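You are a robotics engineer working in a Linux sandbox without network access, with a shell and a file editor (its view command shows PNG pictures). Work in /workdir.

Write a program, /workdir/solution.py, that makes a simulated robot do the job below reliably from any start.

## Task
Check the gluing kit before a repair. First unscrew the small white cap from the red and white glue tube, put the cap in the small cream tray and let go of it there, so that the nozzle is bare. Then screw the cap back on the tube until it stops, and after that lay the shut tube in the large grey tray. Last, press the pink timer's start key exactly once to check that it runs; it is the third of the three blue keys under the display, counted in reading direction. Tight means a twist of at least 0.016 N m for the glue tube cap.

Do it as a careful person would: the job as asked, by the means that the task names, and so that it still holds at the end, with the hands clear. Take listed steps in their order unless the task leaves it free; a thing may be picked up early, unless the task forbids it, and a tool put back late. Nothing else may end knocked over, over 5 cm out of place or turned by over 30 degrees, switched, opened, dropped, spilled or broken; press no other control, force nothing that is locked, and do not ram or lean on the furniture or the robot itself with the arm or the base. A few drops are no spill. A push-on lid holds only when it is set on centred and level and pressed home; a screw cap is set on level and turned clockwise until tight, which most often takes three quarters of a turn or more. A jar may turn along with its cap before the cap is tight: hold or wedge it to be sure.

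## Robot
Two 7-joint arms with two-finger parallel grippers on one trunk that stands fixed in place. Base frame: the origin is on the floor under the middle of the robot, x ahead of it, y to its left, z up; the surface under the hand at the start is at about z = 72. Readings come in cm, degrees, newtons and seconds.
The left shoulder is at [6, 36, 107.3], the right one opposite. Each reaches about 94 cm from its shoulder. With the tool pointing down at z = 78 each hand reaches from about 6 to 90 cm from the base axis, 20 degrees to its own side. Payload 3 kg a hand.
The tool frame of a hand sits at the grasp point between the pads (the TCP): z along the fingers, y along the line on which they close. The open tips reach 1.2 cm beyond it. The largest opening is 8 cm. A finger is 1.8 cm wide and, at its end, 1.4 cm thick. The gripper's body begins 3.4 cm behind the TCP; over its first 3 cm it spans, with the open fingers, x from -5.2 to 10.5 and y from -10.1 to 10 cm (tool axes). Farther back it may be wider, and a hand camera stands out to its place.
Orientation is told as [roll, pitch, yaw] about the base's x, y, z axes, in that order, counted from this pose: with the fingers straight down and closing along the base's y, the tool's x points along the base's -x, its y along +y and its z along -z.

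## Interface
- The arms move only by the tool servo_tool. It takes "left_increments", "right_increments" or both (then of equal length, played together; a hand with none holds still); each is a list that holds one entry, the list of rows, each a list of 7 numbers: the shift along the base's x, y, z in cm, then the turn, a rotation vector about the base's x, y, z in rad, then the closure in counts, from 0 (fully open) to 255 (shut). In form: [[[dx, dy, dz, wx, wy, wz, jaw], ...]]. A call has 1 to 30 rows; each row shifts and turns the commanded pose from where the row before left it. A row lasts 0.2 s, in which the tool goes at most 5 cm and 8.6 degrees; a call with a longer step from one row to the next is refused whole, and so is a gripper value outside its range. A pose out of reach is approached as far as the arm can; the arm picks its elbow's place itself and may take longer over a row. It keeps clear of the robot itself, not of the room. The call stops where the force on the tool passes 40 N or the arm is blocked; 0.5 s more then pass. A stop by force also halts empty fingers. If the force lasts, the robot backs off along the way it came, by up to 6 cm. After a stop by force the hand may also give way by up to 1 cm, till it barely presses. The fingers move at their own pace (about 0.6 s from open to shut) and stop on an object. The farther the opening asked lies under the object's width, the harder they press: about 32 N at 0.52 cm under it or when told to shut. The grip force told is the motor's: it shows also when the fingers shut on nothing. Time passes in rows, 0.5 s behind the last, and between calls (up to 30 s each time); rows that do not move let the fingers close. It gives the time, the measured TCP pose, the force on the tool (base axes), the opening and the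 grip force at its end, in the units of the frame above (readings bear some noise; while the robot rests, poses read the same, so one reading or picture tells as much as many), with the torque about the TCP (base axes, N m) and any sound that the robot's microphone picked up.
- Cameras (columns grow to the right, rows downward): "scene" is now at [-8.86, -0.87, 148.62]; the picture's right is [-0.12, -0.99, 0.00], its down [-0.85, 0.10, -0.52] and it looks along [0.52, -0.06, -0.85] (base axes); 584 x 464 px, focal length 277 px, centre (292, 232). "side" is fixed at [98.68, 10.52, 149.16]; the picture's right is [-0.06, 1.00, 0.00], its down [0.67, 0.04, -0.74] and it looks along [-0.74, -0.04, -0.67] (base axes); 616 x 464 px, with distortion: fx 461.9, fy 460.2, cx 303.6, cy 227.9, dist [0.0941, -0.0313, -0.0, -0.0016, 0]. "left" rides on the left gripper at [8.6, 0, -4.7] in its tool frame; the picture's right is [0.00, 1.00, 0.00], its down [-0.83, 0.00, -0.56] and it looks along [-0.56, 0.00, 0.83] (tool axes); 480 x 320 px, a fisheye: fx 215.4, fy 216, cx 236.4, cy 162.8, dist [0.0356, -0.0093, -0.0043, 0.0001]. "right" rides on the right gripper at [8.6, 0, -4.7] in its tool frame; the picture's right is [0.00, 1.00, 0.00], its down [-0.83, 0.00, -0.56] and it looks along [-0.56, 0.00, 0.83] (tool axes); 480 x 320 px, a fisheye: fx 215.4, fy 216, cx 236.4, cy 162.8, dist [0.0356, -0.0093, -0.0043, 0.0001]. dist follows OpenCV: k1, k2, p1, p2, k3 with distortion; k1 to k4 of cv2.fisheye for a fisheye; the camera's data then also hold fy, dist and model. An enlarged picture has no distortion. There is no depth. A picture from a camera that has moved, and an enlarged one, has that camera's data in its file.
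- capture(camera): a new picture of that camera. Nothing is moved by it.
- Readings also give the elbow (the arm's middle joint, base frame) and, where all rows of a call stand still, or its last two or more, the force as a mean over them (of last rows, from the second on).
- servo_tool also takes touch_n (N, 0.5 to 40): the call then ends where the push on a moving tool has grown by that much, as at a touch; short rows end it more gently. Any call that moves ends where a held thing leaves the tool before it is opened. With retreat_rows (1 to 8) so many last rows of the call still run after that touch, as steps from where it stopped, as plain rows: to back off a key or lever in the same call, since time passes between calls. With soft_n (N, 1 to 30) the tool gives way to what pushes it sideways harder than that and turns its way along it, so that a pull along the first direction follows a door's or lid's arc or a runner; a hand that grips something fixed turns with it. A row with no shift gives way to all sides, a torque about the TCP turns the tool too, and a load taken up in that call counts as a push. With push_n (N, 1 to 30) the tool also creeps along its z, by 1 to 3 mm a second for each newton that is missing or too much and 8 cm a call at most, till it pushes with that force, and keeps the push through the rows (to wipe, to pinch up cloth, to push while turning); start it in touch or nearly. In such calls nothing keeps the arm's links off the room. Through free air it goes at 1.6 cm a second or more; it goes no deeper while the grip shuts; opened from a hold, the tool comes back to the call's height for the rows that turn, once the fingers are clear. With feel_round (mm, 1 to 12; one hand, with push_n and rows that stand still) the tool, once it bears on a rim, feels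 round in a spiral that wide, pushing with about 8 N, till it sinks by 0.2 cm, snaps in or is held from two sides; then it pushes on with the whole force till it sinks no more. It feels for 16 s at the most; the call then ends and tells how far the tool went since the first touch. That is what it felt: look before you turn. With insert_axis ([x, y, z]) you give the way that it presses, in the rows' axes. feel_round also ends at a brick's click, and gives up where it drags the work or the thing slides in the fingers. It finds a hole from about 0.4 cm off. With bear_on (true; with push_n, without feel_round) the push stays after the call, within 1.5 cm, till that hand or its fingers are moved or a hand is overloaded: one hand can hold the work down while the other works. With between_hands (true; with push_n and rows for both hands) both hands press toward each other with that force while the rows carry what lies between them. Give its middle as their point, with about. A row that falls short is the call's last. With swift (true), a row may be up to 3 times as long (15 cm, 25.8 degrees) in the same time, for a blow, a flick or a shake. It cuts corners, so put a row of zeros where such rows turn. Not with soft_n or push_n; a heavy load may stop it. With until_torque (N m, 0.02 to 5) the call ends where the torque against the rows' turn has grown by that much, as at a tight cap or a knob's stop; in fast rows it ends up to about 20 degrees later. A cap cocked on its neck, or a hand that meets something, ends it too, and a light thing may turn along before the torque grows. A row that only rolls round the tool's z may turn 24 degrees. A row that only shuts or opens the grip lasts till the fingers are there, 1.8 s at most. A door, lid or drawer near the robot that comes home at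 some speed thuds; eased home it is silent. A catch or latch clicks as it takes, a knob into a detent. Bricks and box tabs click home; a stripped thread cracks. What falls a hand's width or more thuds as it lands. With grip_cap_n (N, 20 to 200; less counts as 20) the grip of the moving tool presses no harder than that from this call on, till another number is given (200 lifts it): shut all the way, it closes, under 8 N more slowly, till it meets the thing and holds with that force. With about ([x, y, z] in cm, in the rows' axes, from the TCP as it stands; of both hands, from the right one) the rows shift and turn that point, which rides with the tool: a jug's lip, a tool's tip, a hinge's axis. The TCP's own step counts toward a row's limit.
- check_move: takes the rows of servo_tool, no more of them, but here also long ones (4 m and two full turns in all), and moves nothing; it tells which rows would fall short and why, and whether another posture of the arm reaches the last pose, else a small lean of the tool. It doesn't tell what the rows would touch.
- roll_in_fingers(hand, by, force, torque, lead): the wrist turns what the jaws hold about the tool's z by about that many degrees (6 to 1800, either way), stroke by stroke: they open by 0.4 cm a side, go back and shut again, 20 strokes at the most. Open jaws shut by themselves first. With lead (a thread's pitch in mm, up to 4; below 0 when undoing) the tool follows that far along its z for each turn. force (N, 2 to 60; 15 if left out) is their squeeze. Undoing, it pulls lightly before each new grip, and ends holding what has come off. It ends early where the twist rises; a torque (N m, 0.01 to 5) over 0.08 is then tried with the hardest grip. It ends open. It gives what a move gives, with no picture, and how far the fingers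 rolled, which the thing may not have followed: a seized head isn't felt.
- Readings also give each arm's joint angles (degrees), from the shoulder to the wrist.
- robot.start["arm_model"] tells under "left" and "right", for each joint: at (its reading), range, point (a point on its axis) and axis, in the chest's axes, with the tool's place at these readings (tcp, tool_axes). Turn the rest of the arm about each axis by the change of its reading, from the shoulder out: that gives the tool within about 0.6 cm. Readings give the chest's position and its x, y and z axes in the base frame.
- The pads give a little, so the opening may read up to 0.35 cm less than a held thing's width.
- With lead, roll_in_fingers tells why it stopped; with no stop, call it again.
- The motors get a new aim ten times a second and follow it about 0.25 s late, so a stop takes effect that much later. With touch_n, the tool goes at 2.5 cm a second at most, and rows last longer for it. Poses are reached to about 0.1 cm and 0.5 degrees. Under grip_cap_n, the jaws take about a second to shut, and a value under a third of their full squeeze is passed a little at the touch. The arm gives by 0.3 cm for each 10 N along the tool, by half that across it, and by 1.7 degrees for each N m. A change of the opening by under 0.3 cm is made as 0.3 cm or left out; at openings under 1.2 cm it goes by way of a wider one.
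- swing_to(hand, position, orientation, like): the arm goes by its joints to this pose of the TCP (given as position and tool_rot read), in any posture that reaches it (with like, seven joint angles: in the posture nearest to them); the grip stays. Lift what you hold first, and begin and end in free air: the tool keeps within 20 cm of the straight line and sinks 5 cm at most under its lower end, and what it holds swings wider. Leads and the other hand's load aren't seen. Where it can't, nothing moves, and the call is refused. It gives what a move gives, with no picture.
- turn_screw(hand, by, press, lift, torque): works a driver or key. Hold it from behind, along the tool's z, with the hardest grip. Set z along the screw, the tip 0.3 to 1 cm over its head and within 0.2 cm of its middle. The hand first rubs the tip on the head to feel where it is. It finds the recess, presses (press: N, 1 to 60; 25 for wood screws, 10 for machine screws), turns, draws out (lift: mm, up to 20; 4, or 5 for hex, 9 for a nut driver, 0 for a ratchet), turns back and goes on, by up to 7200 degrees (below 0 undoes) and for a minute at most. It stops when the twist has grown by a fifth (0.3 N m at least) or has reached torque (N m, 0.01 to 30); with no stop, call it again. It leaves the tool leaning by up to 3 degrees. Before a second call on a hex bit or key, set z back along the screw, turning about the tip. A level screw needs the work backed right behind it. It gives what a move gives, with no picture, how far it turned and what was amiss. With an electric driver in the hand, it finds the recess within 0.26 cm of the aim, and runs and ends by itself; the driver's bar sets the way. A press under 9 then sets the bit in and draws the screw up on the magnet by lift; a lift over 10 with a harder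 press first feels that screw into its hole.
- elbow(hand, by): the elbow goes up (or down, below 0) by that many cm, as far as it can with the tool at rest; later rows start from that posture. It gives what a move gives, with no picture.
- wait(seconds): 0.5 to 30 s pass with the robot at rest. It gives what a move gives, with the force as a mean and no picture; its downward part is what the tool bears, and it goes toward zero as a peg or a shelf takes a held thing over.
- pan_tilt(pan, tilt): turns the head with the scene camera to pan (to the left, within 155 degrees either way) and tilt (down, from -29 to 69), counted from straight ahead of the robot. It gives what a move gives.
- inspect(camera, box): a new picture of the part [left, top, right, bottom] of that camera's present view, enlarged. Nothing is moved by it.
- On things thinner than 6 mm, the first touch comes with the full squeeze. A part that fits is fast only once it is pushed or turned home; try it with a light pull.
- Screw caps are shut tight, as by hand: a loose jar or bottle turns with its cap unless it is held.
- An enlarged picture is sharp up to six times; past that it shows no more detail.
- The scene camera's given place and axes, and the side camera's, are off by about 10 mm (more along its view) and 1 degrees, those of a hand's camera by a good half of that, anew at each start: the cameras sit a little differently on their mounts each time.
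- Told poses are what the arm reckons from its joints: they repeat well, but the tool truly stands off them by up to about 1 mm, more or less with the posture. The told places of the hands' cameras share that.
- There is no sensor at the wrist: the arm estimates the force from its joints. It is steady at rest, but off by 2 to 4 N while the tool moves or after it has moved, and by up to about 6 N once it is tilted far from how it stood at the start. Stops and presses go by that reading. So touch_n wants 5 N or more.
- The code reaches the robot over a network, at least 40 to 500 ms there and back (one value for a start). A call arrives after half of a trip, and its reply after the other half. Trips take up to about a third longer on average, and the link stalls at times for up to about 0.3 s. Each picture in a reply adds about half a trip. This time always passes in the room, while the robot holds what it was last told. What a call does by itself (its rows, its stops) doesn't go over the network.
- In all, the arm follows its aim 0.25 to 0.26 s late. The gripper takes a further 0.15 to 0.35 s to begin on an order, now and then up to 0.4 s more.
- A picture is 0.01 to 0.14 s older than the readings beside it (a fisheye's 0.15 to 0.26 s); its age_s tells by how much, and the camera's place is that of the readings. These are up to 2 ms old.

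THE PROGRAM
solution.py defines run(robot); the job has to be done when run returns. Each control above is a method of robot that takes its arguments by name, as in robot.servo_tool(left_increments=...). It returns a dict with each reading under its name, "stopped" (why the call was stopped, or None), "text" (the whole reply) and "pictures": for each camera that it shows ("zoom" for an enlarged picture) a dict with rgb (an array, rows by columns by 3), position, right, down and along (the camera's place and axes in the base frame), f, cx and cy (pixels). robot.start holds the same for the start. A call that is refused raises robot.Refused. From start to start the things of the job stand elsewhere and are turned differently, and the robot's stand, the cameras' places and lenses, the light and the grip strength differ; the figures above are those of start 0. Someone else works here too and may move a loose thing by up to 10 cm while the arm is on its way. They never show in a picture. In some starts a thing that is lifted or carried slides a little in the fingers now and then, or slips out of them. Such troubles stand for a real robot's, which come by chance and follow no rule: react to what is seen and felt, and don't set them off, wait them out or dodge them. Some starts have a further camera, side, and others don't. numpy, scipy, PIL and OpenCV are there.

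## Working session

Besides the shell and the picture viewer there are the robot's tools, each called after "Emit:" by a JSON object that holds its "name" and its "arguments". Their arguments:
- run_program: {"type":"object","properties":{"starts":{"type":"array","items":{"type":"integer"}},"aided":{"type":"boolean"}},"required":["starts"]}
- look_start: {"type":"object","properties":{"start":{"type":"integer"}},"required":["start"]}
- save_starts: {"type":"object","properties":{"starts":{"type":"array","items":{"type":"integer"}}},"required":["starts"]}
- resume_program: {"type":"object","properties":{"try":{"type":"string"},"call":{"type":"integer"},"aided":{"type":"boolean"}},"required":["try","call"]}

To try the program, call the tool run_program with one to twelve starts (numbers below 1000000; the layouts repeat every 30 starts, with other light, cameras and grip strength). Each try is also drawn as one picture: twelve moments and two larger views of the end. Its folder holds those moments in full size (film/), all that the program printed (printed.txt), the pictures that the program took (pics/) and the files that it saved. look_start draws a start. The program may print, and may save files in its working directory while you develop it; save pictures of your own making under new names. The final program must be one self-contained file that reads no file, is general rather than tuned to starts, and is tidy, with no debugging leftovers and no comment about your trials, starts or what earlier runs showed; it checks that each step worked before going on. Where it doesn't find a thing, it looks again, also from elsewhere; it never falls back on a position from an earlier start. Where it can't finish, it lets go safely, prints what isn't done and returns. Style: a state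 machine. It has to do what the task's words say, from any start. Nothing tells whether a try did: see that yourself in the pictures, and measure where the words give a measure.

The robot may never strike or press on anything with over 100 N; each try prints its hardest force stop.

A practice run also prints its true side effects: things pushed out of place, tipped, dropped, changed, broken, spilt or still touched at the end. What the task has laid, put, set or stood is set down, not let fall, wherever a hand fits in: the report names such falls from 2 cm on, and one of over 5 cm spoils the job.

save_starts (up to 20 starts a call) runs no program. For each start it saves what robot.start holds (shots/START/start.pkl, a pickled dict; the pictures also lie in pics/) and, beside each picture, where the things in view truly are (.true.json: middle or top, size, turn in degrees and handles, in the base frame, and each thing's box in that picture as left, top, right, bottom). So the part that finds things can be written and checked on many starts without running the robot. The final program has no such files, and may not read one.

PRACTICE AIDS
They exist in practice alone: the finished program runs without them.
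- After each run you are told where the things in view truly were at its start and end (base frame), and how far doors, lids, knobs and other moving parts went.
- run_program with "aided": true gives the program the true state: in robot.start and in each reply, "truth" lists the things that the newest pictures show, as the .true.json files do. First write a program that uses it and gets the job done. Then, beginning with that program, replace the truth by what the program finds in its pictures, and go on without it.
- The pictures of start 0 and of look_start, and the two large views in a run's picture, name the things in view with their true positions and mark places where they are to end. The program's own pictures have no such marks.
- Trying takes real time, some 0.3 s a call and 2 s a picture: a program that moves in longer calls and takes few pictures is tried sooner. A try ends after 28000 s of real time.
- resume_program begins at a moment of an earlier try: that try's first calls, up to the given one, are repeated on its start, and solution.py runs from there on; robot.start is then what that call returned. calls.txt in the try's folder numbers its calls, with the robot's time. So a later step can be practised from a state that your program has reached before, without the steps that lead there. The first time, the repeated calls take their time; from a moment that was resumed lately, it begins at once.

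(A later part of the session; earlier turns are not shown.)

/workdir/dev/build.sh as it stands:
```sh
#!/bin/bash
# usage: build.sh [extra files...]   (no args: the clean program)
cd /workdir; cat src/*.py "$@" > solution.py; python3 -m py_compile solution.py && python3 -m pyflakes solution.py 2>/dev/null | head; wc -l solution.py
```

```bash
cd /workdir; sed -n 470,933p src/f_job.py
```

```text
        """Pull lightly at the cap: the other hand feels it if the thread holds."""
        rig, rest, pulls = self.rig, self.rig.aim[LEFT], []
        for lift in (0.25, 0.55):
            rig.move({LEFT: [rest @ nudge((0, 0, -lift))]}, still=2)
            pulls.append(rig.force(RIGHT)[2] - rig.tool(LEFT)[2, 3] / GIVE)
        caught = pulls[1] - pulls[0] > -2
        if caught:
            rig.move({LEFT: [rest @ nudge((0, 0, -0.05))]})
        return caught

    def unscrew(self):
        rig = self.rig
        self.clear_left()
        rig.opening[LEFT] = 2.4
        from_below = self.hold_tube_up()
        self.bring_left_over(from_below.tool @ self.tube_in_hand, 5.2, 10)
        tube, _, share = self.sight_tube(from_below, tight_cap_shape, (0, -90, -90))
        if share < 0.25:
            raise Setback("the cap is not to be seen on the tube")
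        on_flats = wrap(yaw_of(tube[:3, 0]) - 90, -205, 60)
        self.grip_cap(self.over_tube(tube, CAP_HOME + CAP_GRASP, on_flats))
        for stroke in range(6):
            if stroke:
                self.fresh_grip(WRIST_RANGE[0] + 15 - rig.wrist(LEFT))
            rig.spin(LEFT, min(240, WRIST_RANGE[1] - rig.wrist(LEFT)), PITCH, swing=15, still=2)
            if stroke >= 2 and not self.cap_is_caught():
                break
        else:
            raise Setback("the cap does not come off")
        self.cap, self.turned = Cap.UPRIGHT, 0
        self.cap_in_hand = UPRIGHT_IN_HAND
        rig.move({LEFT: [rig.aim[LEFT] @ nudge((0, 0, -3.4))]}, step=1.2)
        rig.spin(LEFT, 10 - wrap(yaw_and_lean(rig.aim[LEFT])[0], -150), still=1)
        view = rig.look(LEFT, np.r_[ball(carry(tube, -Z), 1.6), ball(rig.tool(LEFT)[:3, 3], 2.3)])
        self.measure_held_cap(view)
        if refine([view], nozzle_shape, tube, (0.12, 0.12, 0.15, 1, 1))[1] < 0.25:
            raise Setback("the bare nozzle is not to be seen")
        print("  the cap is off and the nozzle is bare")

    def measure_held_cap(self, view):
        """See in a view of the left hand how the cap sits in its fingers."""
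        about_pads = nudge((0, 0, 0.7))
        pads = view.tool @ self.cap_in_hand @ about_pads
        fits = [fit(lambda step: [(view, cap_shape, inverse(view.eye) @ pads @ nudge(step)
                                   @ inverse(about_pads))], spread)
                for spread in ((0.12, 0.03, 0.15, 1, 3), (0.35, 0.05, 0.4, 2, 10))]
        step, shares = fits[1] if fits[1][1] > fits[0][1] + 0.1 else fits[0]
        if shares[0] < 0.33:
            raise Setback("the cap does not sit in the fingers as it should")
        self.cap_in_hand = inverse(view.tool) @ pads @ nudge(step) @ inverse(about_pads)

    def show_cap(self, tube):
        """Hold the cap out beside the tube; gives the right view and the left tool's pose."""
        rig = self.rig
        yaw, lean = (10, 0) if self.cap is Cap.UPRIGHT else (-100, -90)
        mouth = carry(tube, 3.4 * Z) + rig.tool(RIGHT)[:3, :3] @ (0, 7.5, 3.5)
        beside = mouth - pointing_down(yaw, lean) @ self.cap_in_hand[:3, 3]
        way = rig.route(LEFT, (rig.aim[LEFT][:3, 3], yaw, lean), (beside, yaw, lean))
        rig.move({LEFT: way}, still=1)
        self.measure_held_cap(rig.look(LEFT, ball(mouth + 1.5 * Z, 2.5)))
        if self.cap is Cap.CROSSWISE and self.cap_in_hand[2, 2] > np.sin(np.radians(16)):
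            self.cap = Cap.AWKWARD
            raise Setback("the cap has turned in the fingers")
        return rig.look(RIGHT, ball(mouth + 1.5 * Z, 2.5)), rig.tool(LEFT)

    def sight_cap_and_neck(self, guess, from_below, shown, showing):
        """The poses of the tube and of the cap held over it, from close views of both hands."""
        rig = self.rig
        cap = rig.tool(LEFT) @ self.cap_in_hand
        near = np.r_[ball(carry(guess, -Z), 1.6), ball(cap[:3, 3], 1.2)]
        left = rig.look(LEFT, np.r_[near, ball(carry(cap, CAP_LENGTH * Z), 0.8)])
        right = rig.look(RIGHT, near)
        top_shape = nozzle_shape if self.cap is Cap.UPRIGHT else gripped_tube_shape
        shoulder = carry(inverse(cap) @ guess, -1.1 * Z)[2]

        def scene(step):
            tube, held = guess @ nudge(step[:6]), self.cap_in_hand @ nudge(step[9:])
            offset = pose(step[6:9])        # between what the two arms reckon
            entries = [(left, top_shape, tube),
                       (shown, cap_shape, offset @ showing @ held),
                       (left, past_shoulder(cap_shape, shoulder), left.tool @ held),
                       (right, past_shoulder(mouth_shape, shoulder), offset @ left.tool @ held),
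                       (left, gripped_tube_shape, tube),
                       (right, gripped_tube_shape, offset @ tube),
                       (from_below, gripped_tube_shape, offset @ tube)]
            return [(view, shape, inverse(view.eye) @ placed) for view, shape, placed in entries]

        step, shares = fit(scene, (0.12, 0.12, 0.15, 0.6, 0.8, 2, 0.1, 0.1, 0.1,
                                   0.12, 0.04, 0.12, 1, 2))
        if min(shares[0], shares[1], max(shares[2:4])) < 0.25:
            raise Setback("the bare nozzle and the cap's mouth are not to be seen")
        self.cap_in_hand = self.cap_in_hand @ nudge(step[9:])
        return guess @ nudge(step[:6]), left.tool @ self.cap_in_hand

    def seat_cap(self):
        rig = self.rig
        if not self.leaning(LEFT) and np.linalg.norm(rig.aim[LEFT][:2, 3] - self.hold[:2]) > 3:
            rig.rise(LEFT, TABLE + 9)
            side, yaw = (0, 10) if self.cap is Cap.UPRIGHT else (14, -110)
            rig.go(LEFT, np.r_[self.hold[:2] + (0, side), OVER_TUBE], yaw)
        from_below = self.hold_tube_up()
        tube = from_below.tool @ self.tube_in_hand
        shown = self.show_cap(tube)
        if self.cap is Cap.UPRIGHT:
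            self.bring_left_over(tube, 3.0 + self.cap_in_hand[2, 3], 10)
            tube = self.sight_tube(from_below, nozzle_shape, (-90, 90))[0]
        for _ in range(2):
            cap, goal = rig.aim[LEFT] @ self.cap_in_hand, rig.aim[LEFT]
            if angle_between(cap[:3, 2], tube[:3, 2]) > 3:
                goal = tilted_to(cap, tube[:3, 2], cap[:3, 3]) @ goal
            rig.move({LEFT: [pose(carry(tube, 3 * Z) - cap[:3, 3]) @ goal]}, step=2, still=1)
            tube, cap = self.sight_cap_and_neck(tube, from_below, *shown)
            if angle_between(cap[:3, 2], tube[:3, 2]) < 3.5:
                break
        self.where[TUBE.name] = tube
        self.press_over_neck(tube, pose(tube[:3, 3] - cap[:3, 3] + rig.lag(LEFT)) @ rig.aim[LEFT])
        self.cap = Cap.ON_NECK
        if angle_between(rig.aim[LEFT][:3, 2], -tube[:3, 2]) > 9:
            rig.open(LEFT, 2.6)
            rig.move({LEFT: [rig.aim[LEFT] @ nudge((0, 0, -5))]}, step=1.5)

    def press_over_neck(self, tube, aligned):
        """Lower the cap over the nozzle and the neck, down to the start of the thread."""
        rig, aside = self.rig, np.zeros(3)

        def push_at(*places, step=0.35):
            """Lead the mouth through places in the tube's frame; gives the push at the last."""
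            way = [pose(tube[:3, :3] @ place) @ aligned for place in places]
            rig.move({LEFT: way}, step=step, still=2)
            return (rig.lag(LEFT)[2] / GIVE - rig.force(RIGHT)[2]) / 2

        def sinks(top, bottom, spacing, taps):
            """Tap along a spiral till the cap goes down freely; it will not slide under load."""
            nonlocal aside
            centre, way = aside, []
            for tap in range(taps):
                aside = centre + spacing * tap ** 0.5 * heading(137.5 * tap)
                if push_at(*way, aside + top * Z, aside + bottom * Z) < unloaded + 2.2:
                    return True
                way = [aside + top * Z]
            return False

        unloaded = push_at(2.4 * Z, 1.3 * Z, step=0.6)
        if sinks(1.3, OVER_NECK, 0.12, 8) and sinks(OVER_NECK, THREAD_TOP + 0.14, 0.042, 26):
            for height in THREAD_TOP - np.arange(0.1, 0.5, 0.1):
                if push_at(aside + height * Z) > unloaded + 1.3:
                    return
        push_at(aside + 3 * Z, step=1.2)
        raise Setback("the cap does not find the thread")

    def retake_cap_on_neck(self):
        """Take the cap, which sits on the neck, from above."""
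        rig = self.rig
        self.clear_left()
        rig.opening[LEFT] = 2.6
        from_below = self.hold_tube_up()
        self.bring_left_over(from_below.tool @ self.tube_in_hand, 5.8, -80)
        tube, views, _ = self.sight_tube(from_below, gripped_tube_shape, (0, 90))
        level = refine(views, cap_shape, tube @ nudge((0, 0, THREAD_TOP)), (0.06, 0.06, 0.25, 5, 5))
        askew = [refine(views, cap_shape, tube @ nudge((0, 0, 1.8, *lean * heading(way)))
                        @ nudge((0, 0, -1.3)), (0.15, 0.15, 0.3, 8, 8))
                 for lean in (10, 28) for way in range(0, 360, 60) if level[1] < 0.5]
        cap, share = max([level, *askew], key=lambda fitted: fitted[1])
        if share < 0.28:
            self.cap, self.cap_spot = Cap.LOOSE, np.r_[self.hold[:2], TABLE]
            raise Setback("the cap is no longer on the neck")
        height = carry(inverse(tube), cap[:3, 3])[2]
        if height > 0 or angle_between(cap[:3, 2], tube[:3, 2]) > 10:
            self.lift_cap_off(cap)
            raise Setback("the cap did not sit straight on the thread")
        self.grip_cap(self.over_tube(tube, height + CAP_GRASP, 10))
        self.where[TUBE.name], self.cap_in_hand = tube, UPRIGHT_IN_HAND
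        if not self.turned:
            rig.move({LEFT: [rig.aim[LEFT] @ nudge((0, 0, 0.12))]}, still=2)

    def lift_cap_off(self, cap):
        """Take away a cap that hangs on the nozzle, with the fingers closing across its lean."""
        rig = self.rig
        position, yaw = carry(cap, Z) + 0.6 * Z, wrap(yaw_of(cap[:3, 2]), -130, 180)
        rig.go(LEFT, position + 3.5 * Z, yaw)
        self.grip_cap(pose(position, pointing_down(yaw)))
        self.cap_in_hand = between_pads(inverse(rig.tool(LEFT)) @ cap)
        self.cap = Cap.UPRIGHT if angle_between(cap[:3, 2], Z) < 20 else Cap.AWKWARD
        rig.shift(LEFT, 3 * Z, step=1.2)

    def start_thread(self, tube):
        """Turn the cap about the tube's axis, and check that the thread has taken it."""
        rig = self.rig
        angles = np.arange(8, rig.wrist(LEFT) - WRIST_RANGE[0], 8)
        on_tube = inverse(tube) @ rig.aim[LEFT]
        rig.move({LEFT: [tube @ nudge((0, 0, -PITCH * angle / 360, 0, 0, -angle)) @ on_tube
                         for angle in angles]}, still=2)
        if not self.cap_is_caught():
            self.cap = Cap.UPRIGHT
            rig.move({LEFT: [rig.aim[LEFT] @ nudge((0, 0, -3.2))]}, step=1.2)
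            raise Setback("the thread did not take the cap")
        self.turned = angles[-1]
        rig.open(LEFT, 2.3)
        height = THREAD_TOP - PITCH * self.turned / 360 + CAP_GRASP
        rig.move({LEFT: [self.over_tube(tube, height, yaw_and_lean(rig.aim[LEFT])[0])]})

    def tighten(self):
        rig = self.rig
        if not rig.least_gap[LEFT]:
            self.retake_cap_on_neck()
        if not self.turned:
            self.start_thread(self.where[TUBE.name])
            self.fresh_grip(WRIST_RANGE[1] + 5 - rig.wrist(LEFT))
            angle = min(FREE_TURN - self.turned, rig.wrist(LEFT) - WRIST_RANGE[0])
            self.turned += angle
            rig.spin(LEFT, -angle, PITCH, swing=12)
        for _ in range(4):
            rolled, stopped = rig.roll(LEFT, 240, TIGHT, PITCH)
            self.turned += rolled
            if stopped and rolled < 20:
                break
        else:
            self.cap = Cap.SHUT
            raise Setback("the cap turns without coming to a stop")
        print(f"  the cap is at its stop after {self.turned:.0f} degrees")
        rig.open(LEFT, 2.4)
        self.check_cap_home()

    def check_cap_home(self):
        rig = self.rig
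        rig.move({LEFT: [rig.aim[LEFT] @ nudge((0, 0, -4.2))]}, step=1.5)
        yaw = wrap(yaw_and_lean(rig.aim[LEFT])[0], -260)
        tube, views, _ = self.sight_tube(self.measure_grip(), gripped_tube_shape, (-80 - yaw, 90))
        cap, share = refine(views, cap_shape, tube @ pose(CAP_HOME * Z), (0.06, 0.06, 0.2, 4, 4))
        height = carry(inverse(tube), cap[:3, 3])[2]
        if share < 0.25 or height > CAP_HOME + 0.22 or angle_between(cap[:3, 2], tube[:3, 2]) > 6:
            self.cap = Cap.SHUT
            raise Setback("the cap does not sit home on the tube")
        self.cap = Cap.TIGHT

    # ---- the cap off the tube

    def stow_cap(self):
        rig = self.rig
        standing = self.cap is Cap.UPRIGHT

        def hover(tray, height=11.0):
            spot, yaw = CREAM_TRAY.spot(tray)
            yaw = wrap(yaw + (120 if standing else 90), -110, 180)
            return spot + height * Z + (height > 9) * heading(yaw), yaw, 0

        if self.leaning(LEFT):
            self.clear_left()
        for _ in range(3):
            tray = self.where.get(CREAM_TRAY.name)
            spot = CREAM_TRAY.spot(self.find_on_table(CREAM_TRAY) if tray is None else tray)[0]
            self.make_room(spot)
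            rig.rise(LEFT, TABLE + 11)
            tray = self.approach(LEFT, CREAM_TRAY, hover)
            if np.linalg.norm(CREAM_TRAY.spot(tray)[0] - spot) < 4:
                break
        spot, yaw, _ = hover(tray, 0.3)
        goal = pose(spot, pointing_down(yaw))
        if standing:
            self.measure_held_cap(rig.look(LEFT, ball(rig.tool(LEFT)[:3, 3], 2.3)))
            cap = goal @ self.cap_in_hand
            if angle_between(cap[:3, 2], Z) > 4:
                goal = tilted_to(cap, Z, spot) @ goal
            goal = pose(spot - carry(goal, self.cap_in_hand[:3, 3])) @ goal
        else:
            goal = pose((TIP + 0.05) * Z) @ goal
        rig.move({LEFT: rig.route(LEFT, (goal[:3, 3] + 4 * Z, yaw, 0))[:-1] + [pose(3 * Z) @ goal]})
        if rig.move({LEFT: [pose(0.6 * Z) @ goal]}, step=0.5, still=2, touch_n=8):
            rig.rise(LEFT, TABLE + 11)
            raise Setback("something is in the way over the cream tray")
        if not rig.lower_until_borne(LEFT, 1.2):
            raise Setback("the cap did not meet the floor of the tray")
        rig.shift(LEFT, 0.08 * Z)
        released = rig.tool(LEFT) @ self.cap_in_hand
        rig.open(LEFT, rig.gap(LEFT) + 1.2)
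        self.cap, self.cap_spot = Cap.LOOSE, np.r_[spot[:2], TABLE]
        rig.shift(LEFT, 3.5 * Z, step=1.2)
        _, cap = self.find_cap((STANDING_CAP, released) if standing else None)
        tray = self.look_for(LEFT, CREAM_TRAY, self.cap_spot, 4, least=0.33)
        self.where[CREAM_TRAY.name] = self.where[CREAM_TRAY.name] if tray is None else tray
        if depth_inside(self.where[CREAM_TRAY.name], 10, 7, carry(cap, 1.2 * Z)) < 0:
            raise Setback("the cap is not inside the cream tray")
        self.cap_stowed = True
        print("  the cap rests in the cream tray")

    def view_cap(self, spot):
        """Two views of the table round a spot, from the left hand."""
        rig, views = self.rig, []
        yaw = rig.easy_yaw(LEFT, spot, yaw_and_lean(rig.aim[LEFT])[0])
        rig.go(LEFT, spot + 8.5 * Z, yaw, still=1)
        for angle in (0, -60):
            if angle:
                rig.spin(LEFT, angle, still=1)
            views.append(rig.look(LEFT, ball(spot + 1.2 * Z, 4)))
        return views

    def cap_guesses(self, view, centre, half_size):
        """What might be the cap in a view, as (thing, pose), the likeliest first."""
        matches = [(score + (0.06 if thing is STANDING_CAP else 0), thing, placed)
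                   for thing in (LYING_CAP, STANDING_CAP)
                   for score, placed in search(view, thing, centre, half_size)]
        return [match[1:] for match in sorted(matches, key=lambda match: -match[0])]

    def examine_for_cap(self, spot, guess=None):
        """The cap as (thing, pose) if it is near a spot; a doubtful match gets a second look."""
        def fitted(thing, placed):
            placed, share = refine(views, cap_shape, placed, thing.spread)
            return share, thing, placed

        for sure in (0.55, 0.45):
            views = self.view_cap(spot)
            fits = [fitted(*guess)] if guess else []
            if not guess or fits[0][0] < sure:
                guesses = [some for view in views for some in self.cap_guesses(view, spot, 3.5)[:3]]
                guesses += [(thing, placed @ nudge((0, 0, CAP_LENGTH, 180)))
                            for thing, placed in guesses if thing is LYING_CAP]
                fits += [fitted(*some) for some in guesses]
            share, *guess = max(fits, key=lambda some: some[0], default=(0,))
            if share > sure:
                return guess
            if share < 0.34:
                break
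            spot = guess[0].spot(guess[1])[0]
        return None

    def find_cap(self, expected=None):
        """Find the loose cap, first where it was let go and then ever farther from there."""
        rig, examined = self.rig, []
        found = expected and self.examine_for_cap(self.cap_spot, expected)
        for offset in ((0, 0), (-2, 20), (-2, -20), (18, 0), (-18, 0), (16, 20), (16, -20)):
            if found:
                break
            centre = self.cap_spot + (*offset, 0)
            self.make_room(centre - 6 * Y)
            rig.rise(LEFT, TABLE + 18)
            lookout = within_reach(LEFT, centre + (2, 0, 21))
            rig.go(LEFT, lookout, self.random.uniform(-25, 25), still=1)
            view = rig.look(LEFT, centre + patch([-14, 14], [-14, 14], [0]))
            enough = len(examined) + (3 if examined else 6)
            for thing, placed in self.cap_guesses(view, centre, 14):
                spot = thing.spot(placed)[0]
                new = all(np.linalg.norm(spot - other) > 2.5 for other in examined)
                near = spot[0] < self.hold[0] + 15 and np.allclose(within_reach(LEFT, spot), spot)
                if new and near:
                    examined.append(spot)
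                    self.make_room(spot)
                    rig.go(LEFT, spot + 12 * Z, 10)
                    found = self.examine_for_cap(spot, (thing, placed))
                if found or len(examined) == enough:
                    break
        if not found:
            raise Setback("the cap is not to be seen")
        self.where["cap"] = found
        self.cap_spot = found[0].spot(found[1])[0]
        return found

    def distances_to_walls(self, points):
        """How far points are from the trays' walls and the timer, where these rise above them."""
        distances = np.full(len(points), 9.0)
        for thing, length, width, height in OBSTACLES:
            if thing.name in self.where:
                on_table = self.where[thing.name] @ inverse(thing.rest)
                depth = depth_inside(on_table, length, width, points)
                apart = -depth if thing is TIMER else abs(depth - 0.25) - 0.25
                low = points[:, 2] < TABLE + height
                distances[low] = np.minimum(distances, apart)[low]
        return distances

    def clearance(self, tool, opening):
        """How far a hand at a pose stays from the trays' walls and from the timer."""
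        side = opening / 2
        across_fingers = np.outer([-1, 1], side + np.array([0, 0.7, 1.45])).ravel()
        return self.distances_to_walls(carry(tool, np.vstack([
            patch([-0.9, 0, 0.9], across_fingers, [TIP, -0.5]),
            patch([-1, 1], [-side - 2.7, side + 2.7], [-2]),
            patch([-2, 0, 2], np.linspace(-10, 10, 21), [-3.4]),
            patch(np.linspace(3, 10.5, 8), [-2, 0, 2], [-3.4])]))).min()

    def grasp_for_lying(self, cap):
        """The best way to take a lying cap: its hold, the tool's pose and the opening."""
        along, options = yaw_of(cap[:3, 2]), []
        for hold, yaw, height, opening in ((Cap.CROSSWISE, 0, 0.9, 2.2),
                                           (Cap.AWKWARD, 90, 1.56, 4.2),
                                           (Cap.AWKWARD, 270, 1.56, 4.2),
                                           (Cap.AWKWARD, 180, 0.9, 2.2)):
            for skew, dx, dy in product((0, -15, 15), (0, -0.3, 0.3, -0.55, 0.55),
                                        (0, -0.25, 0.25)):
                axes = pointing_down(along + yaw + skew)
                tool = pose(carry(cap, height * Z) + axes @ (dx, dy, -0.65), axes)
                tool[2, 3] = max(tool[2, 3], TABLE + TIP + 0.08)
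                merit = (min(self.clearance(tool, opening), 0.4) - 0.002 * abs(skew)
                         - 0.1 * (abs(dx) + abs(dy)) - 0.12 * (hold is Cap.AWKWARD))
                options.append((merit, hold, tool, opening))
        return max(options, key=lambda option: option[0])[1:]

    def fetch_cap(self):
        rig = self.rig
        if "cap" not in self.where:
            if self.leaning(LEFT) or rig.aim[LEFT][2, 3] > HOLD_HEIGHT:
                self.clear_left()
            rig.opening[LEFT] = 2.6
            self.find_cap()
        thing, cap = self.where.pop("cap")
        if thing is STANDING_CAP:
            hold, opening = Cap.UPRIGHT, 2.4
            goal = pose(carry(cap, CAP_GRASP * Z), pointing_down(yaw_and_lean(rig.aim[LEFT])[0]))
        else:
            hold, goal, opening = self.grasp_for_lying(cap)
        rig.opening[LEFT] = opening
        position = goal[:3, 3]
        yaw = rig.easy_yaw(LEFT, position, yaw_and_lean(goal)[0])
        way = rig.route(LEFT, (position + 6 * Z, yaw, 0), (position + 3.2 * Z, yaw, 0))
        rig.move({LEFT: way}, still=1)
        view = rig.look(LEFT, ball(carry(cap, 1.5 * Z), 2.4))
        if refine([view], cap_shape, cap, (0.1, 0.1, 0.1, 2, 2))[1] < 0.3:
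            raise Setback("the cap is no longer where it was")
        if rig.go(LEFT, position, yaw, step=0.5, touch_n=8):
            rig.shift(LEFT, 0.2 * Z)
        if not rig.grasp(LEFT, *((2.4, 3.7) if opening > 3 else CAP_WIDTHS)):
            rig.open(LEFT, opening)
            raise Setback("the fingers missed the cap")
        self.cap, self.cap_in_hand = hold, between_pads(inverse(rig.tool(LEFT)) @ cap)
        rig.shift(LEFT, 4 * Z, step=1.5)

    # ---- the timer

    def finger_over(self, timer, height):
        """The left tool's pose with one corner of its shut fingers over the start key."""
        axes = pointing_down(yaw_of(timer[:3, 1]) - 90, -10) @ turn(X, 7)
        key = carry(timer, START_KEY + (0.1, 0.05, 0))
        return pose(key + height * Z - axes @ FINGER_CORNER, axes)

    def press_start(self):
        rig = self.rig

        def hover(timer):
            key = carry(timer, START_KEY)
            return key + (1, 0, 14), rig.easy_yaw(LEFT, key, yaw_of(timer[:3, 1]) - 90), 0

        if rig.aim[RIGHT][1, 3] > -10:
            self.park_right()
        rig.opening[LEFT] = 0
        timer = self.approach(LEFT, TIMER, hover)
        short_of_key = pose(-1.5 * heading(hover(timer)[1])) @ self.finger_over(timer, 3.2)
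        rig.move({LEFT: [short_of_key]}, still=1)
        timer = self.confirm(LEFT, TIMER, patch([-1.5, 5], [-4.5, 4.5], [0]))
        rig.move({LEFT: [self.finger_over(timer, height) for height in (2, 0.4)]}, step=1, still=2)
        unloaded, clicks = rig.force(LEFT)[2], rig.clicks
        try:
            for height in np.arange(-0.2, -1.1, -0.15):
                rig.move({LEFT: [self.finger_over(timer, height)]}, step=0.3, still=2)
                if rig.clicks > clicks or rig.force(LEFT)[2] > unloaded + 18:
                    break
            rig.move({LEFT: [self.finger_over(timer, height - 0.15)]}, still=2)
        finally:
            self.key_pressed = rig.clicks > clicks
            rig.shift(LEFT, 4 * Z, step=1.5)
        if not self.key_pressed:
            raise Setback("the start key did not click")
        print("  the start key clicked")


def run(robot):
    Job(robot).run()
```

```bash
cd /workdir; cat src/a_geometry.py src/e_rig.py
```

```text
"""Check the gluing kit: cap off and into the cream tray, cap back on, tube into the grey
tray, start key pressed.

Things are found by fitting their outlines to edges in the pictures.  The job is a state
machine (class Job): each state checks its own result, and the next state follows from
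where the tube and the cap then are, so that a slip or a miss leads back to an earlier one.
"""
from collections import Counter
from dataclasses import dataclass
from enum import Enum, auto
from itertools import product

import cv2
import numpy as np
from scipy.spatial.transform import Rotation

# ------------------------------------------------------------------ geometry
# Lengths are in cm and angles in degrees.  A pose is a 4 x 4 matrix.

X, Y, Z = np.eye(3)


def pose(position=(0, 0, 0), axes=np.eye(3)):
    matrix = np.eye(4)
    matrix[:3, :3], matrix[:3, 3] = axes, position
    return matrix


def turn(axis, angle):
    return Rotation.from_rotvec(np.radians(angle) * np.asarray(axis, float)).as_matrix()


def nudge(step):
    """The pose for a shift (three numbers) and a rotation vector (up to three more)."""
    step = np.r_[step, np.zeros(6 - len(step))]
    return pose(step[:3], turn(step[3:], 1))


def inverse(matrix):
    return np.linalg.inv(matrix)


def carry(matrix, points):
    return np.asarray(points, float) @ matrix[:3, :3].T + matrix[:3, 3]


def unit(vectors):
    return vectors / (np.linalg.norm(vectors, axis=-1, keepdims=True) + 1e-12)


def frame(z_axis, x_hint):
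    """Axes with the given z, and x as near to the hint as it can be."""
    z_axis = unit(np.asarray(z_axis, float))
    x_axis = unit(x_hint - z_axis * (z_axis @ x_hint))
    return np.c_[x_axis, np.cross(z_axis, x_axis), z_axis]


def heading(yaw):
    return turn(Z, yaw) @ X


def yaw_of(vector):
    return float(np.degrees(np.arctan2(vector[1], vector[0])))


def angle_between(a, b):
    return float(np.degrees(np.arccos(np.clip(unit(a) @ unit(b), -1, 1))))


def wrap(angle, lowest=-180.0, period=360.0):
    return (angle - lowest) % period + lowest


def pointing_down(yaw, lean=0.0):
    """Tool axes with the fingers down; a lean lifts the side of the hand camera."""
    return turn(Z, yaw) @ turn(Y, lean) @ np.diag([-1.0, 1.0, -1.0])


def patch(xs, ys, zs):
    return np.array(np.meshgrid(xs, ys, zs), float).reshape(3, -1).T


def ball(centre, radius):
    return centre + radius * np.r_[np.eye(3), -np.eye(3)]


# ----------------------------------------------------------------- the robot

HANDS = LEFT, RIGHT = "left", "right"
SHOULDER = {LEFT: np.array([6.0, 36.0]), RIGHT: np.array([6.0, -36.0])}
MIRROR = {LEFT: -1, RIGHT: 1}
TIP = 1.2               # the finger tips reach so far beyond the tool's origin
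REACH = 78
GRIP_FORCE = 20


class Setback(Exception):
    """A step did not work; it may be tried again."""


class Slipped(Setback):
    """What a hand held has left its fingers."""

    def __init__(self, hand):
        super().__init__(f"the {hand} hand lost what it held")
        self.hand = hand


def yaw_and_lean(tool):
    return yaw_of(tool[:3, 1]) - 90, float(np.degrees(np.arctan2(tool[2, 0], -tool[2, 2])))


def within_reach(hand, position):
    """The nearest place that a hand can get to with its fingers down."""
    out = position[:2] - SHOULDER[hand]
    return np.r_[SHOULDER[hand] + out * min(1, REACH / np.linalg.norm(out)), position[2]]


class Rig:
    """The robot, with its latest readings, its commanded poses and its cameras' true mounts."""

    def __init__(self, robot):
        self.robot = robot
        self.reading = dict(robot.start)
        self.lenses = dict(robot.start["pictures"])
        self.mount = dict.fromkeys(HANDS, MOUNT)
        self.clicks = 0                             # how many the microphone has picked up
        self.least_gap = dict.fromkeys(HANDS)       # set while a hand holds something
        self.opening = {hand: self.gap(hand) for hand in HANDS}
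        self.aim = {hand: told_eye(self.lenses[hand]) @ inverse(MOUNT) for hand in HANDS}
        self.bias = {hand: self.reading[hand + "_position"] - self.aim[hand][:3, 3]
                     for hand in HANDS}

    def call(self, control, **arguments):
        reply = getattr(self.robot, control)(**arguments)
        self.clicks += str(reply.get("heard")).count("click")
        if LEFT + "_position" in reply:
            self.reading = reply
        return reply

    def tool(self, hand):
        turned = Rotation.from_euler("xyz", self.reading[hand + "_tool_rot"], degrees=True)
        return pose(self.reading[hand + "_position"] - self.bias[hand],
                    turned.as_matrix() @ pointing_down(0))

    def lag(self, hand):
        return self.tool(hand)[:3, 3] - self.aim[hand][:3, 3]

    def gap(self, hand):
        return self.reading[hand + "_finger_gap"]

    def force(self, hand):
        return np.array(self.reading.get(hand + "_mean force", self.reading[hand + "_force"]))

    def wrist(self, hand):
        return self.reading[hand + "_joint angles"][6]

    def rows(self, hand, way, step, swing):
        """Increments that lead through poses; the robot takes shifts in whole 0.01 cm."""
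        rows = []
        for goal in way:
            start = self.aim[hand]
            twist = Rotation.from_matrix(goal[:3, :3] @ start[:3, :3].T).as_rotvec()
            count = int(np.ceil(max(np.linalg.norm(goal[:3, 3] - start[:3, 3]) / step,
                                    np.degrees(np.linalg.norm(twist)) / swing, 1)))
            places = np.linspace(start[:3, 3], goal[:3, 3], count + 1).round(2)
            rows += [np.r_[shift, twist / count] for shift in np.diff(places, axis=0)]
            self.aim[hand] = goal
        return rows

    def move(self, ways, step=4.5, swing=8.3, still=0, **options):
        """Lead hands through lists of poses; tells whether a touch ended the move."""
        rows = {hand: self.rows(hand, way, step, swing) for hand, way in ways.items()}
        count = max(max(map(len, rows.values())) + still, 1)
        for hand in rows:
            jaw = float(np.clip(255 * (1 - self.opening[hand] / 8), 0, 255))
            rows[hand] = [[*map(float, row), jaw]
                          for row in rows[hand] + [np.zeros(6)] * (count - len(rows[hand]))]
        for first in range(0, count, 30):
            lists = {hand + "_increments": [some[first:first + 30]] for hand, some in rows.items()}
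            try:
                stopped = self.call("servo_tool", **lists, **options)["stopped"]
            except self.robot.Refused as refusal:
                stopped = f"refused ({refusal})"
            if stopped:
                self.call("wait", seconds=0.5)
                self.aim.update({hand: self.tool(hand) for hand in rows})
            self.check_holds()
            if stopped and "touch_n" in options and "as much as was asked" in stopped:
                return True
            if stopped:
                raise Setback(f"the move was stopped: {stopped}")
        for hand in rows:
            twist = Rotation.from_matrix(self.aim[hand][:3, :3].T @ self.tool(hand)[:3, :3])
            if np.linalg.norm(self.lag(hand)) > 1.5 or twist.magnitude() > 0.1:
                self.aim[hand] = self.tool(hand)
                raise Setback(f"the {hand} arm fell short of its aim")
        return False

    def check_holds(self):
        for hand, least in self.least_gap.items():
            if least and self.gap(hand) < least:
                self.least_gap[hand] = None
                raise Slipped(hand)

    def open(self, hand, opening):
        self.least_gap[hand], self.opening[hand] = None, opening
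        self.move({hand: []}, grip_cap_n=GRIP_FORCE)

    def grasp(self, hand, least, most):
        """Shut the fingers gently; tells whether they hold something of the expected width."""
        self.open(hand, 0)
        if self.gap(hand) > most:
            self.call("wait", seconds=1)
        if least < self.gap(hand) < most:
            self.least_gap[hand] = 0.6 * least
        return self.least_gap[hand] is not None

    def easy_yaw(self, hand, position, yaw, period=360):
        """Of the yaws that count as the same, the nearest to the middle of the wrist's range."""
        middle = yaw_of(position[:2] - SHOULDER[hand]) + 45 * MIRROR[hand]
        return wrap(yaw, middle - period / 2, period)

    def route(self, hand, *stops):
        """Poses through stops (position, yaw, lean) that turn the way the wrist can go."""
        here, (yaw, lean) = self.aim[hand][:3, 3], yaw_and_lean(self.aim[hand])
        by_wrist = yaw_of(here[:2] - SHOULDER[hand]) - MIRROR[hand] * self.wrist(hand)
        last, way = np.r_[here, wrap(yaw, by_wrist - 180), lean], []
        for position, yaw, lean in stops:
            stop = np.r_[position, yaw, lean]
            count = int(max(abs(stop - last)[3:]) // 60) + 1
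            way += [pose(point[:3], pointing_down(*point[3:]))
                    for point in np.linspace(last, stop, count + 1)[1:]]
            last = stop
        return way

    def go(self, hand, position, yaw, lean=0.0, **options):
        return self.move({hand: self.route(hand, (position, yaw, lean))}, **options)

    def shift(self, hand, by, **options):
        return self.move({hand: [pose(by) @ self.aim[hand]]}, **options)

    def rise(self, hand, height):
        if self.aim[hand][2, 3] < height - 0.1:
            self.shift(hand, (height - self.aim[hand][2, 3]) * Z, step=3)

    def spin(self, hand, angle, lead=0.0, swing=23, still=0):
        """Roll a downward hand anticlockwise, seen from above; it rises by the lead each turn."""
        angles = np.linspace(0, angle, int(abs(angle) // 100) + 2)[1:]
        way = [self.aim[hand] @ nudge((0, 0, -lead * a / 360, 0, 0, -a)) for a in angles]
        self.move({hand: way}, swing=swing, still=still)

    def roll(self, hand, angle, torque, lead):
        """Screw on what is between the fingers; tells how far, and whether the twist ended it."""
        self.least_gap[hand] = None
        reply = self.call("roll_in_fingers", hand=hand, by=angle, torque=torque, lead=10 * lead)
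        self.aim[hand], self.opening[hand] = self.tool(hand), self.gap(hand)
        self.check_holds()
        return reply["fingers rolled"], "twist" in (reply["stopped"] or "")

    def lower_until_borne(self, hand, depth):
        """Go down in short steps till the hand feels a rest; tells whether it did."""
        unloaded = self.force(hand)[2]
        for _ in range(int(np.ceil(depth / 0.15))):
            self.shift(hand, -0.15 * Z, still=2)
            if self.force(hand)[2] > unloaded + 2.5:
                return True
            unloaded = min(unloaded, self.force(hand)[2])
        return False

    def look(self, camera, points=None):
        """A view of a camera, enlarged to show the given points."""
        if points is None:
            picture = self.lenses[camera] = self.call("capture", camera=camera)["pictures"][camera]
        else:
            lens = self.lenses[camera]
            eye = self.tool(camera) @ self.mount[camera] if camera in HANDS else told_eye(lens)
            spots = pixels(lens, carry(inverse(eye), points))
            size = np.array(np.shape(lens["rgb"])[1::-1])
            half = np.clip(np.ptp(spots, axis=0).max() / 2 + 6, 28, size.min() / 2 - 1)
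            middle = np.clip((spots.min(axis=0) + spots.max(axis=0)) / 2, half, size - half)
            box = [int(value) for value in (*(middle - half), *(middle + half))]
            picture = self.call("inspect", camera=camera, box=box)["pictures"]["zoom"]
        if camera not in HANDS:
            return View(picture, told_eye(picture))
        tool = told_eye(picture) @ inverse(MOUNT)
        return View(picture, tool @ self.mount[camera], tool)

    def calibrate(self):
        """Find how each hand's camera truly sits, from where it shows the empty fingers."""
        shots = {hand: [] for hand in HANDS}
        for opening in (2.4, 6.5):
            self.opening.update(dict.fromkeys(HANDS, opening))
            self.move({hand: [] for hand in HANDS})
            self.call("wait", seconds=0.5)
            for hand in HANDS:
                reach = opening / 2 + 2.4
                corners = carry(self.tool(hand), patch([-1, 1], [-reach, reach], [-1.5, 1.8]))
                shots[hand].append((self.look(hand, corners), fingers_shape(self.gap(hand))))
        for hand in HANDS:
            step, shares = fit(lambda step: [(view, shape, inverse(MOUNT @ nudge(step)))
                                             for view, shape in shots[hand]], MOUNT_SPREAD)
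            if shares.mean() < 0.45:
                raise Setback(f"the {hand} camera does not show its fingers clearly")
            self.mount[hand] = MOUNT @ nudge(step)
```

```bash
cd /workdir; sed -i 's/sinks(OVER_NECK, THREAD_TOP + 0.14, 0.042, 26)/sinks(OVER_NECK, THREAD_TOP + 0.14, 0.033, 36)/' src/f_job.py; grep -n "0.033, 36" src/f_job.py; dev/build.sh; awk 'length>100' solution.py | wc -l; grep -n "open(\"\|pickle\|truth\|RESUME\|CHOICE\|imwrite" solution.py; cp solution.py dev/v2.py; ls runs | tail -30; cat dev/summ.py | head -40
```

```text
613:        if sinks(1.3, OVER_NECK, 0.12, 8) and sinks(OVER_NECK, THREAD_TOP + 0.14, 0.033, 36):
1736 solution.py
0
019_start41
019_start56
020_start56
021_start56
022_start61
022_start62
022_start64
022_start65
022_start66
022_start67
023_start63
023_start68
023_start69
023_start70
023_start94
023_start95
024_start63
024_start65
024_start68
024_start95
025_start100
025_start102
025_start104
025_start106
025_start108
025_start110
026_start106
027_start106
028_start106
029_start106
import json,pickle,glob,os
import numpy as np
for i in sorted(int(d) for d in os.listdir('shots')):
    s=pickle.load(open(f'shots/{i}/start.pkl','rb'))
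    T={}
    for f in glob.glob(f'shots/{i}/pics/*.true.json'):
        for t in json.load(open(f))['things']:
            if 'centre' in t: T[t['name']]=t
    def g(n):
        t=T.get(n)
        if not t: return n+' ?'
        return f"{t['centre']} y{t.get('yaw')} t{t.get('tilt')} s{t.get('size')}"
    print(i,list(s['pictures']),'L',s['left_position'],'R',s['right_position'],s['head pan, tilt'], s['chest position'])
    for n in ['glue tube','glue tube cap','screw tray','scrap tray','pink kitchen timer']: print('    ',n,g(n))
    print('    key',T.get('timer start key',{}).get('handles'),T.get('timer start key',{}).get('axis'),[k for k in T if k not in ['glue tube','glue tube cap','screw tray','scrap tray','pink kitchen timer'] and 'timer' not in k and 'lamp' not in k])
```

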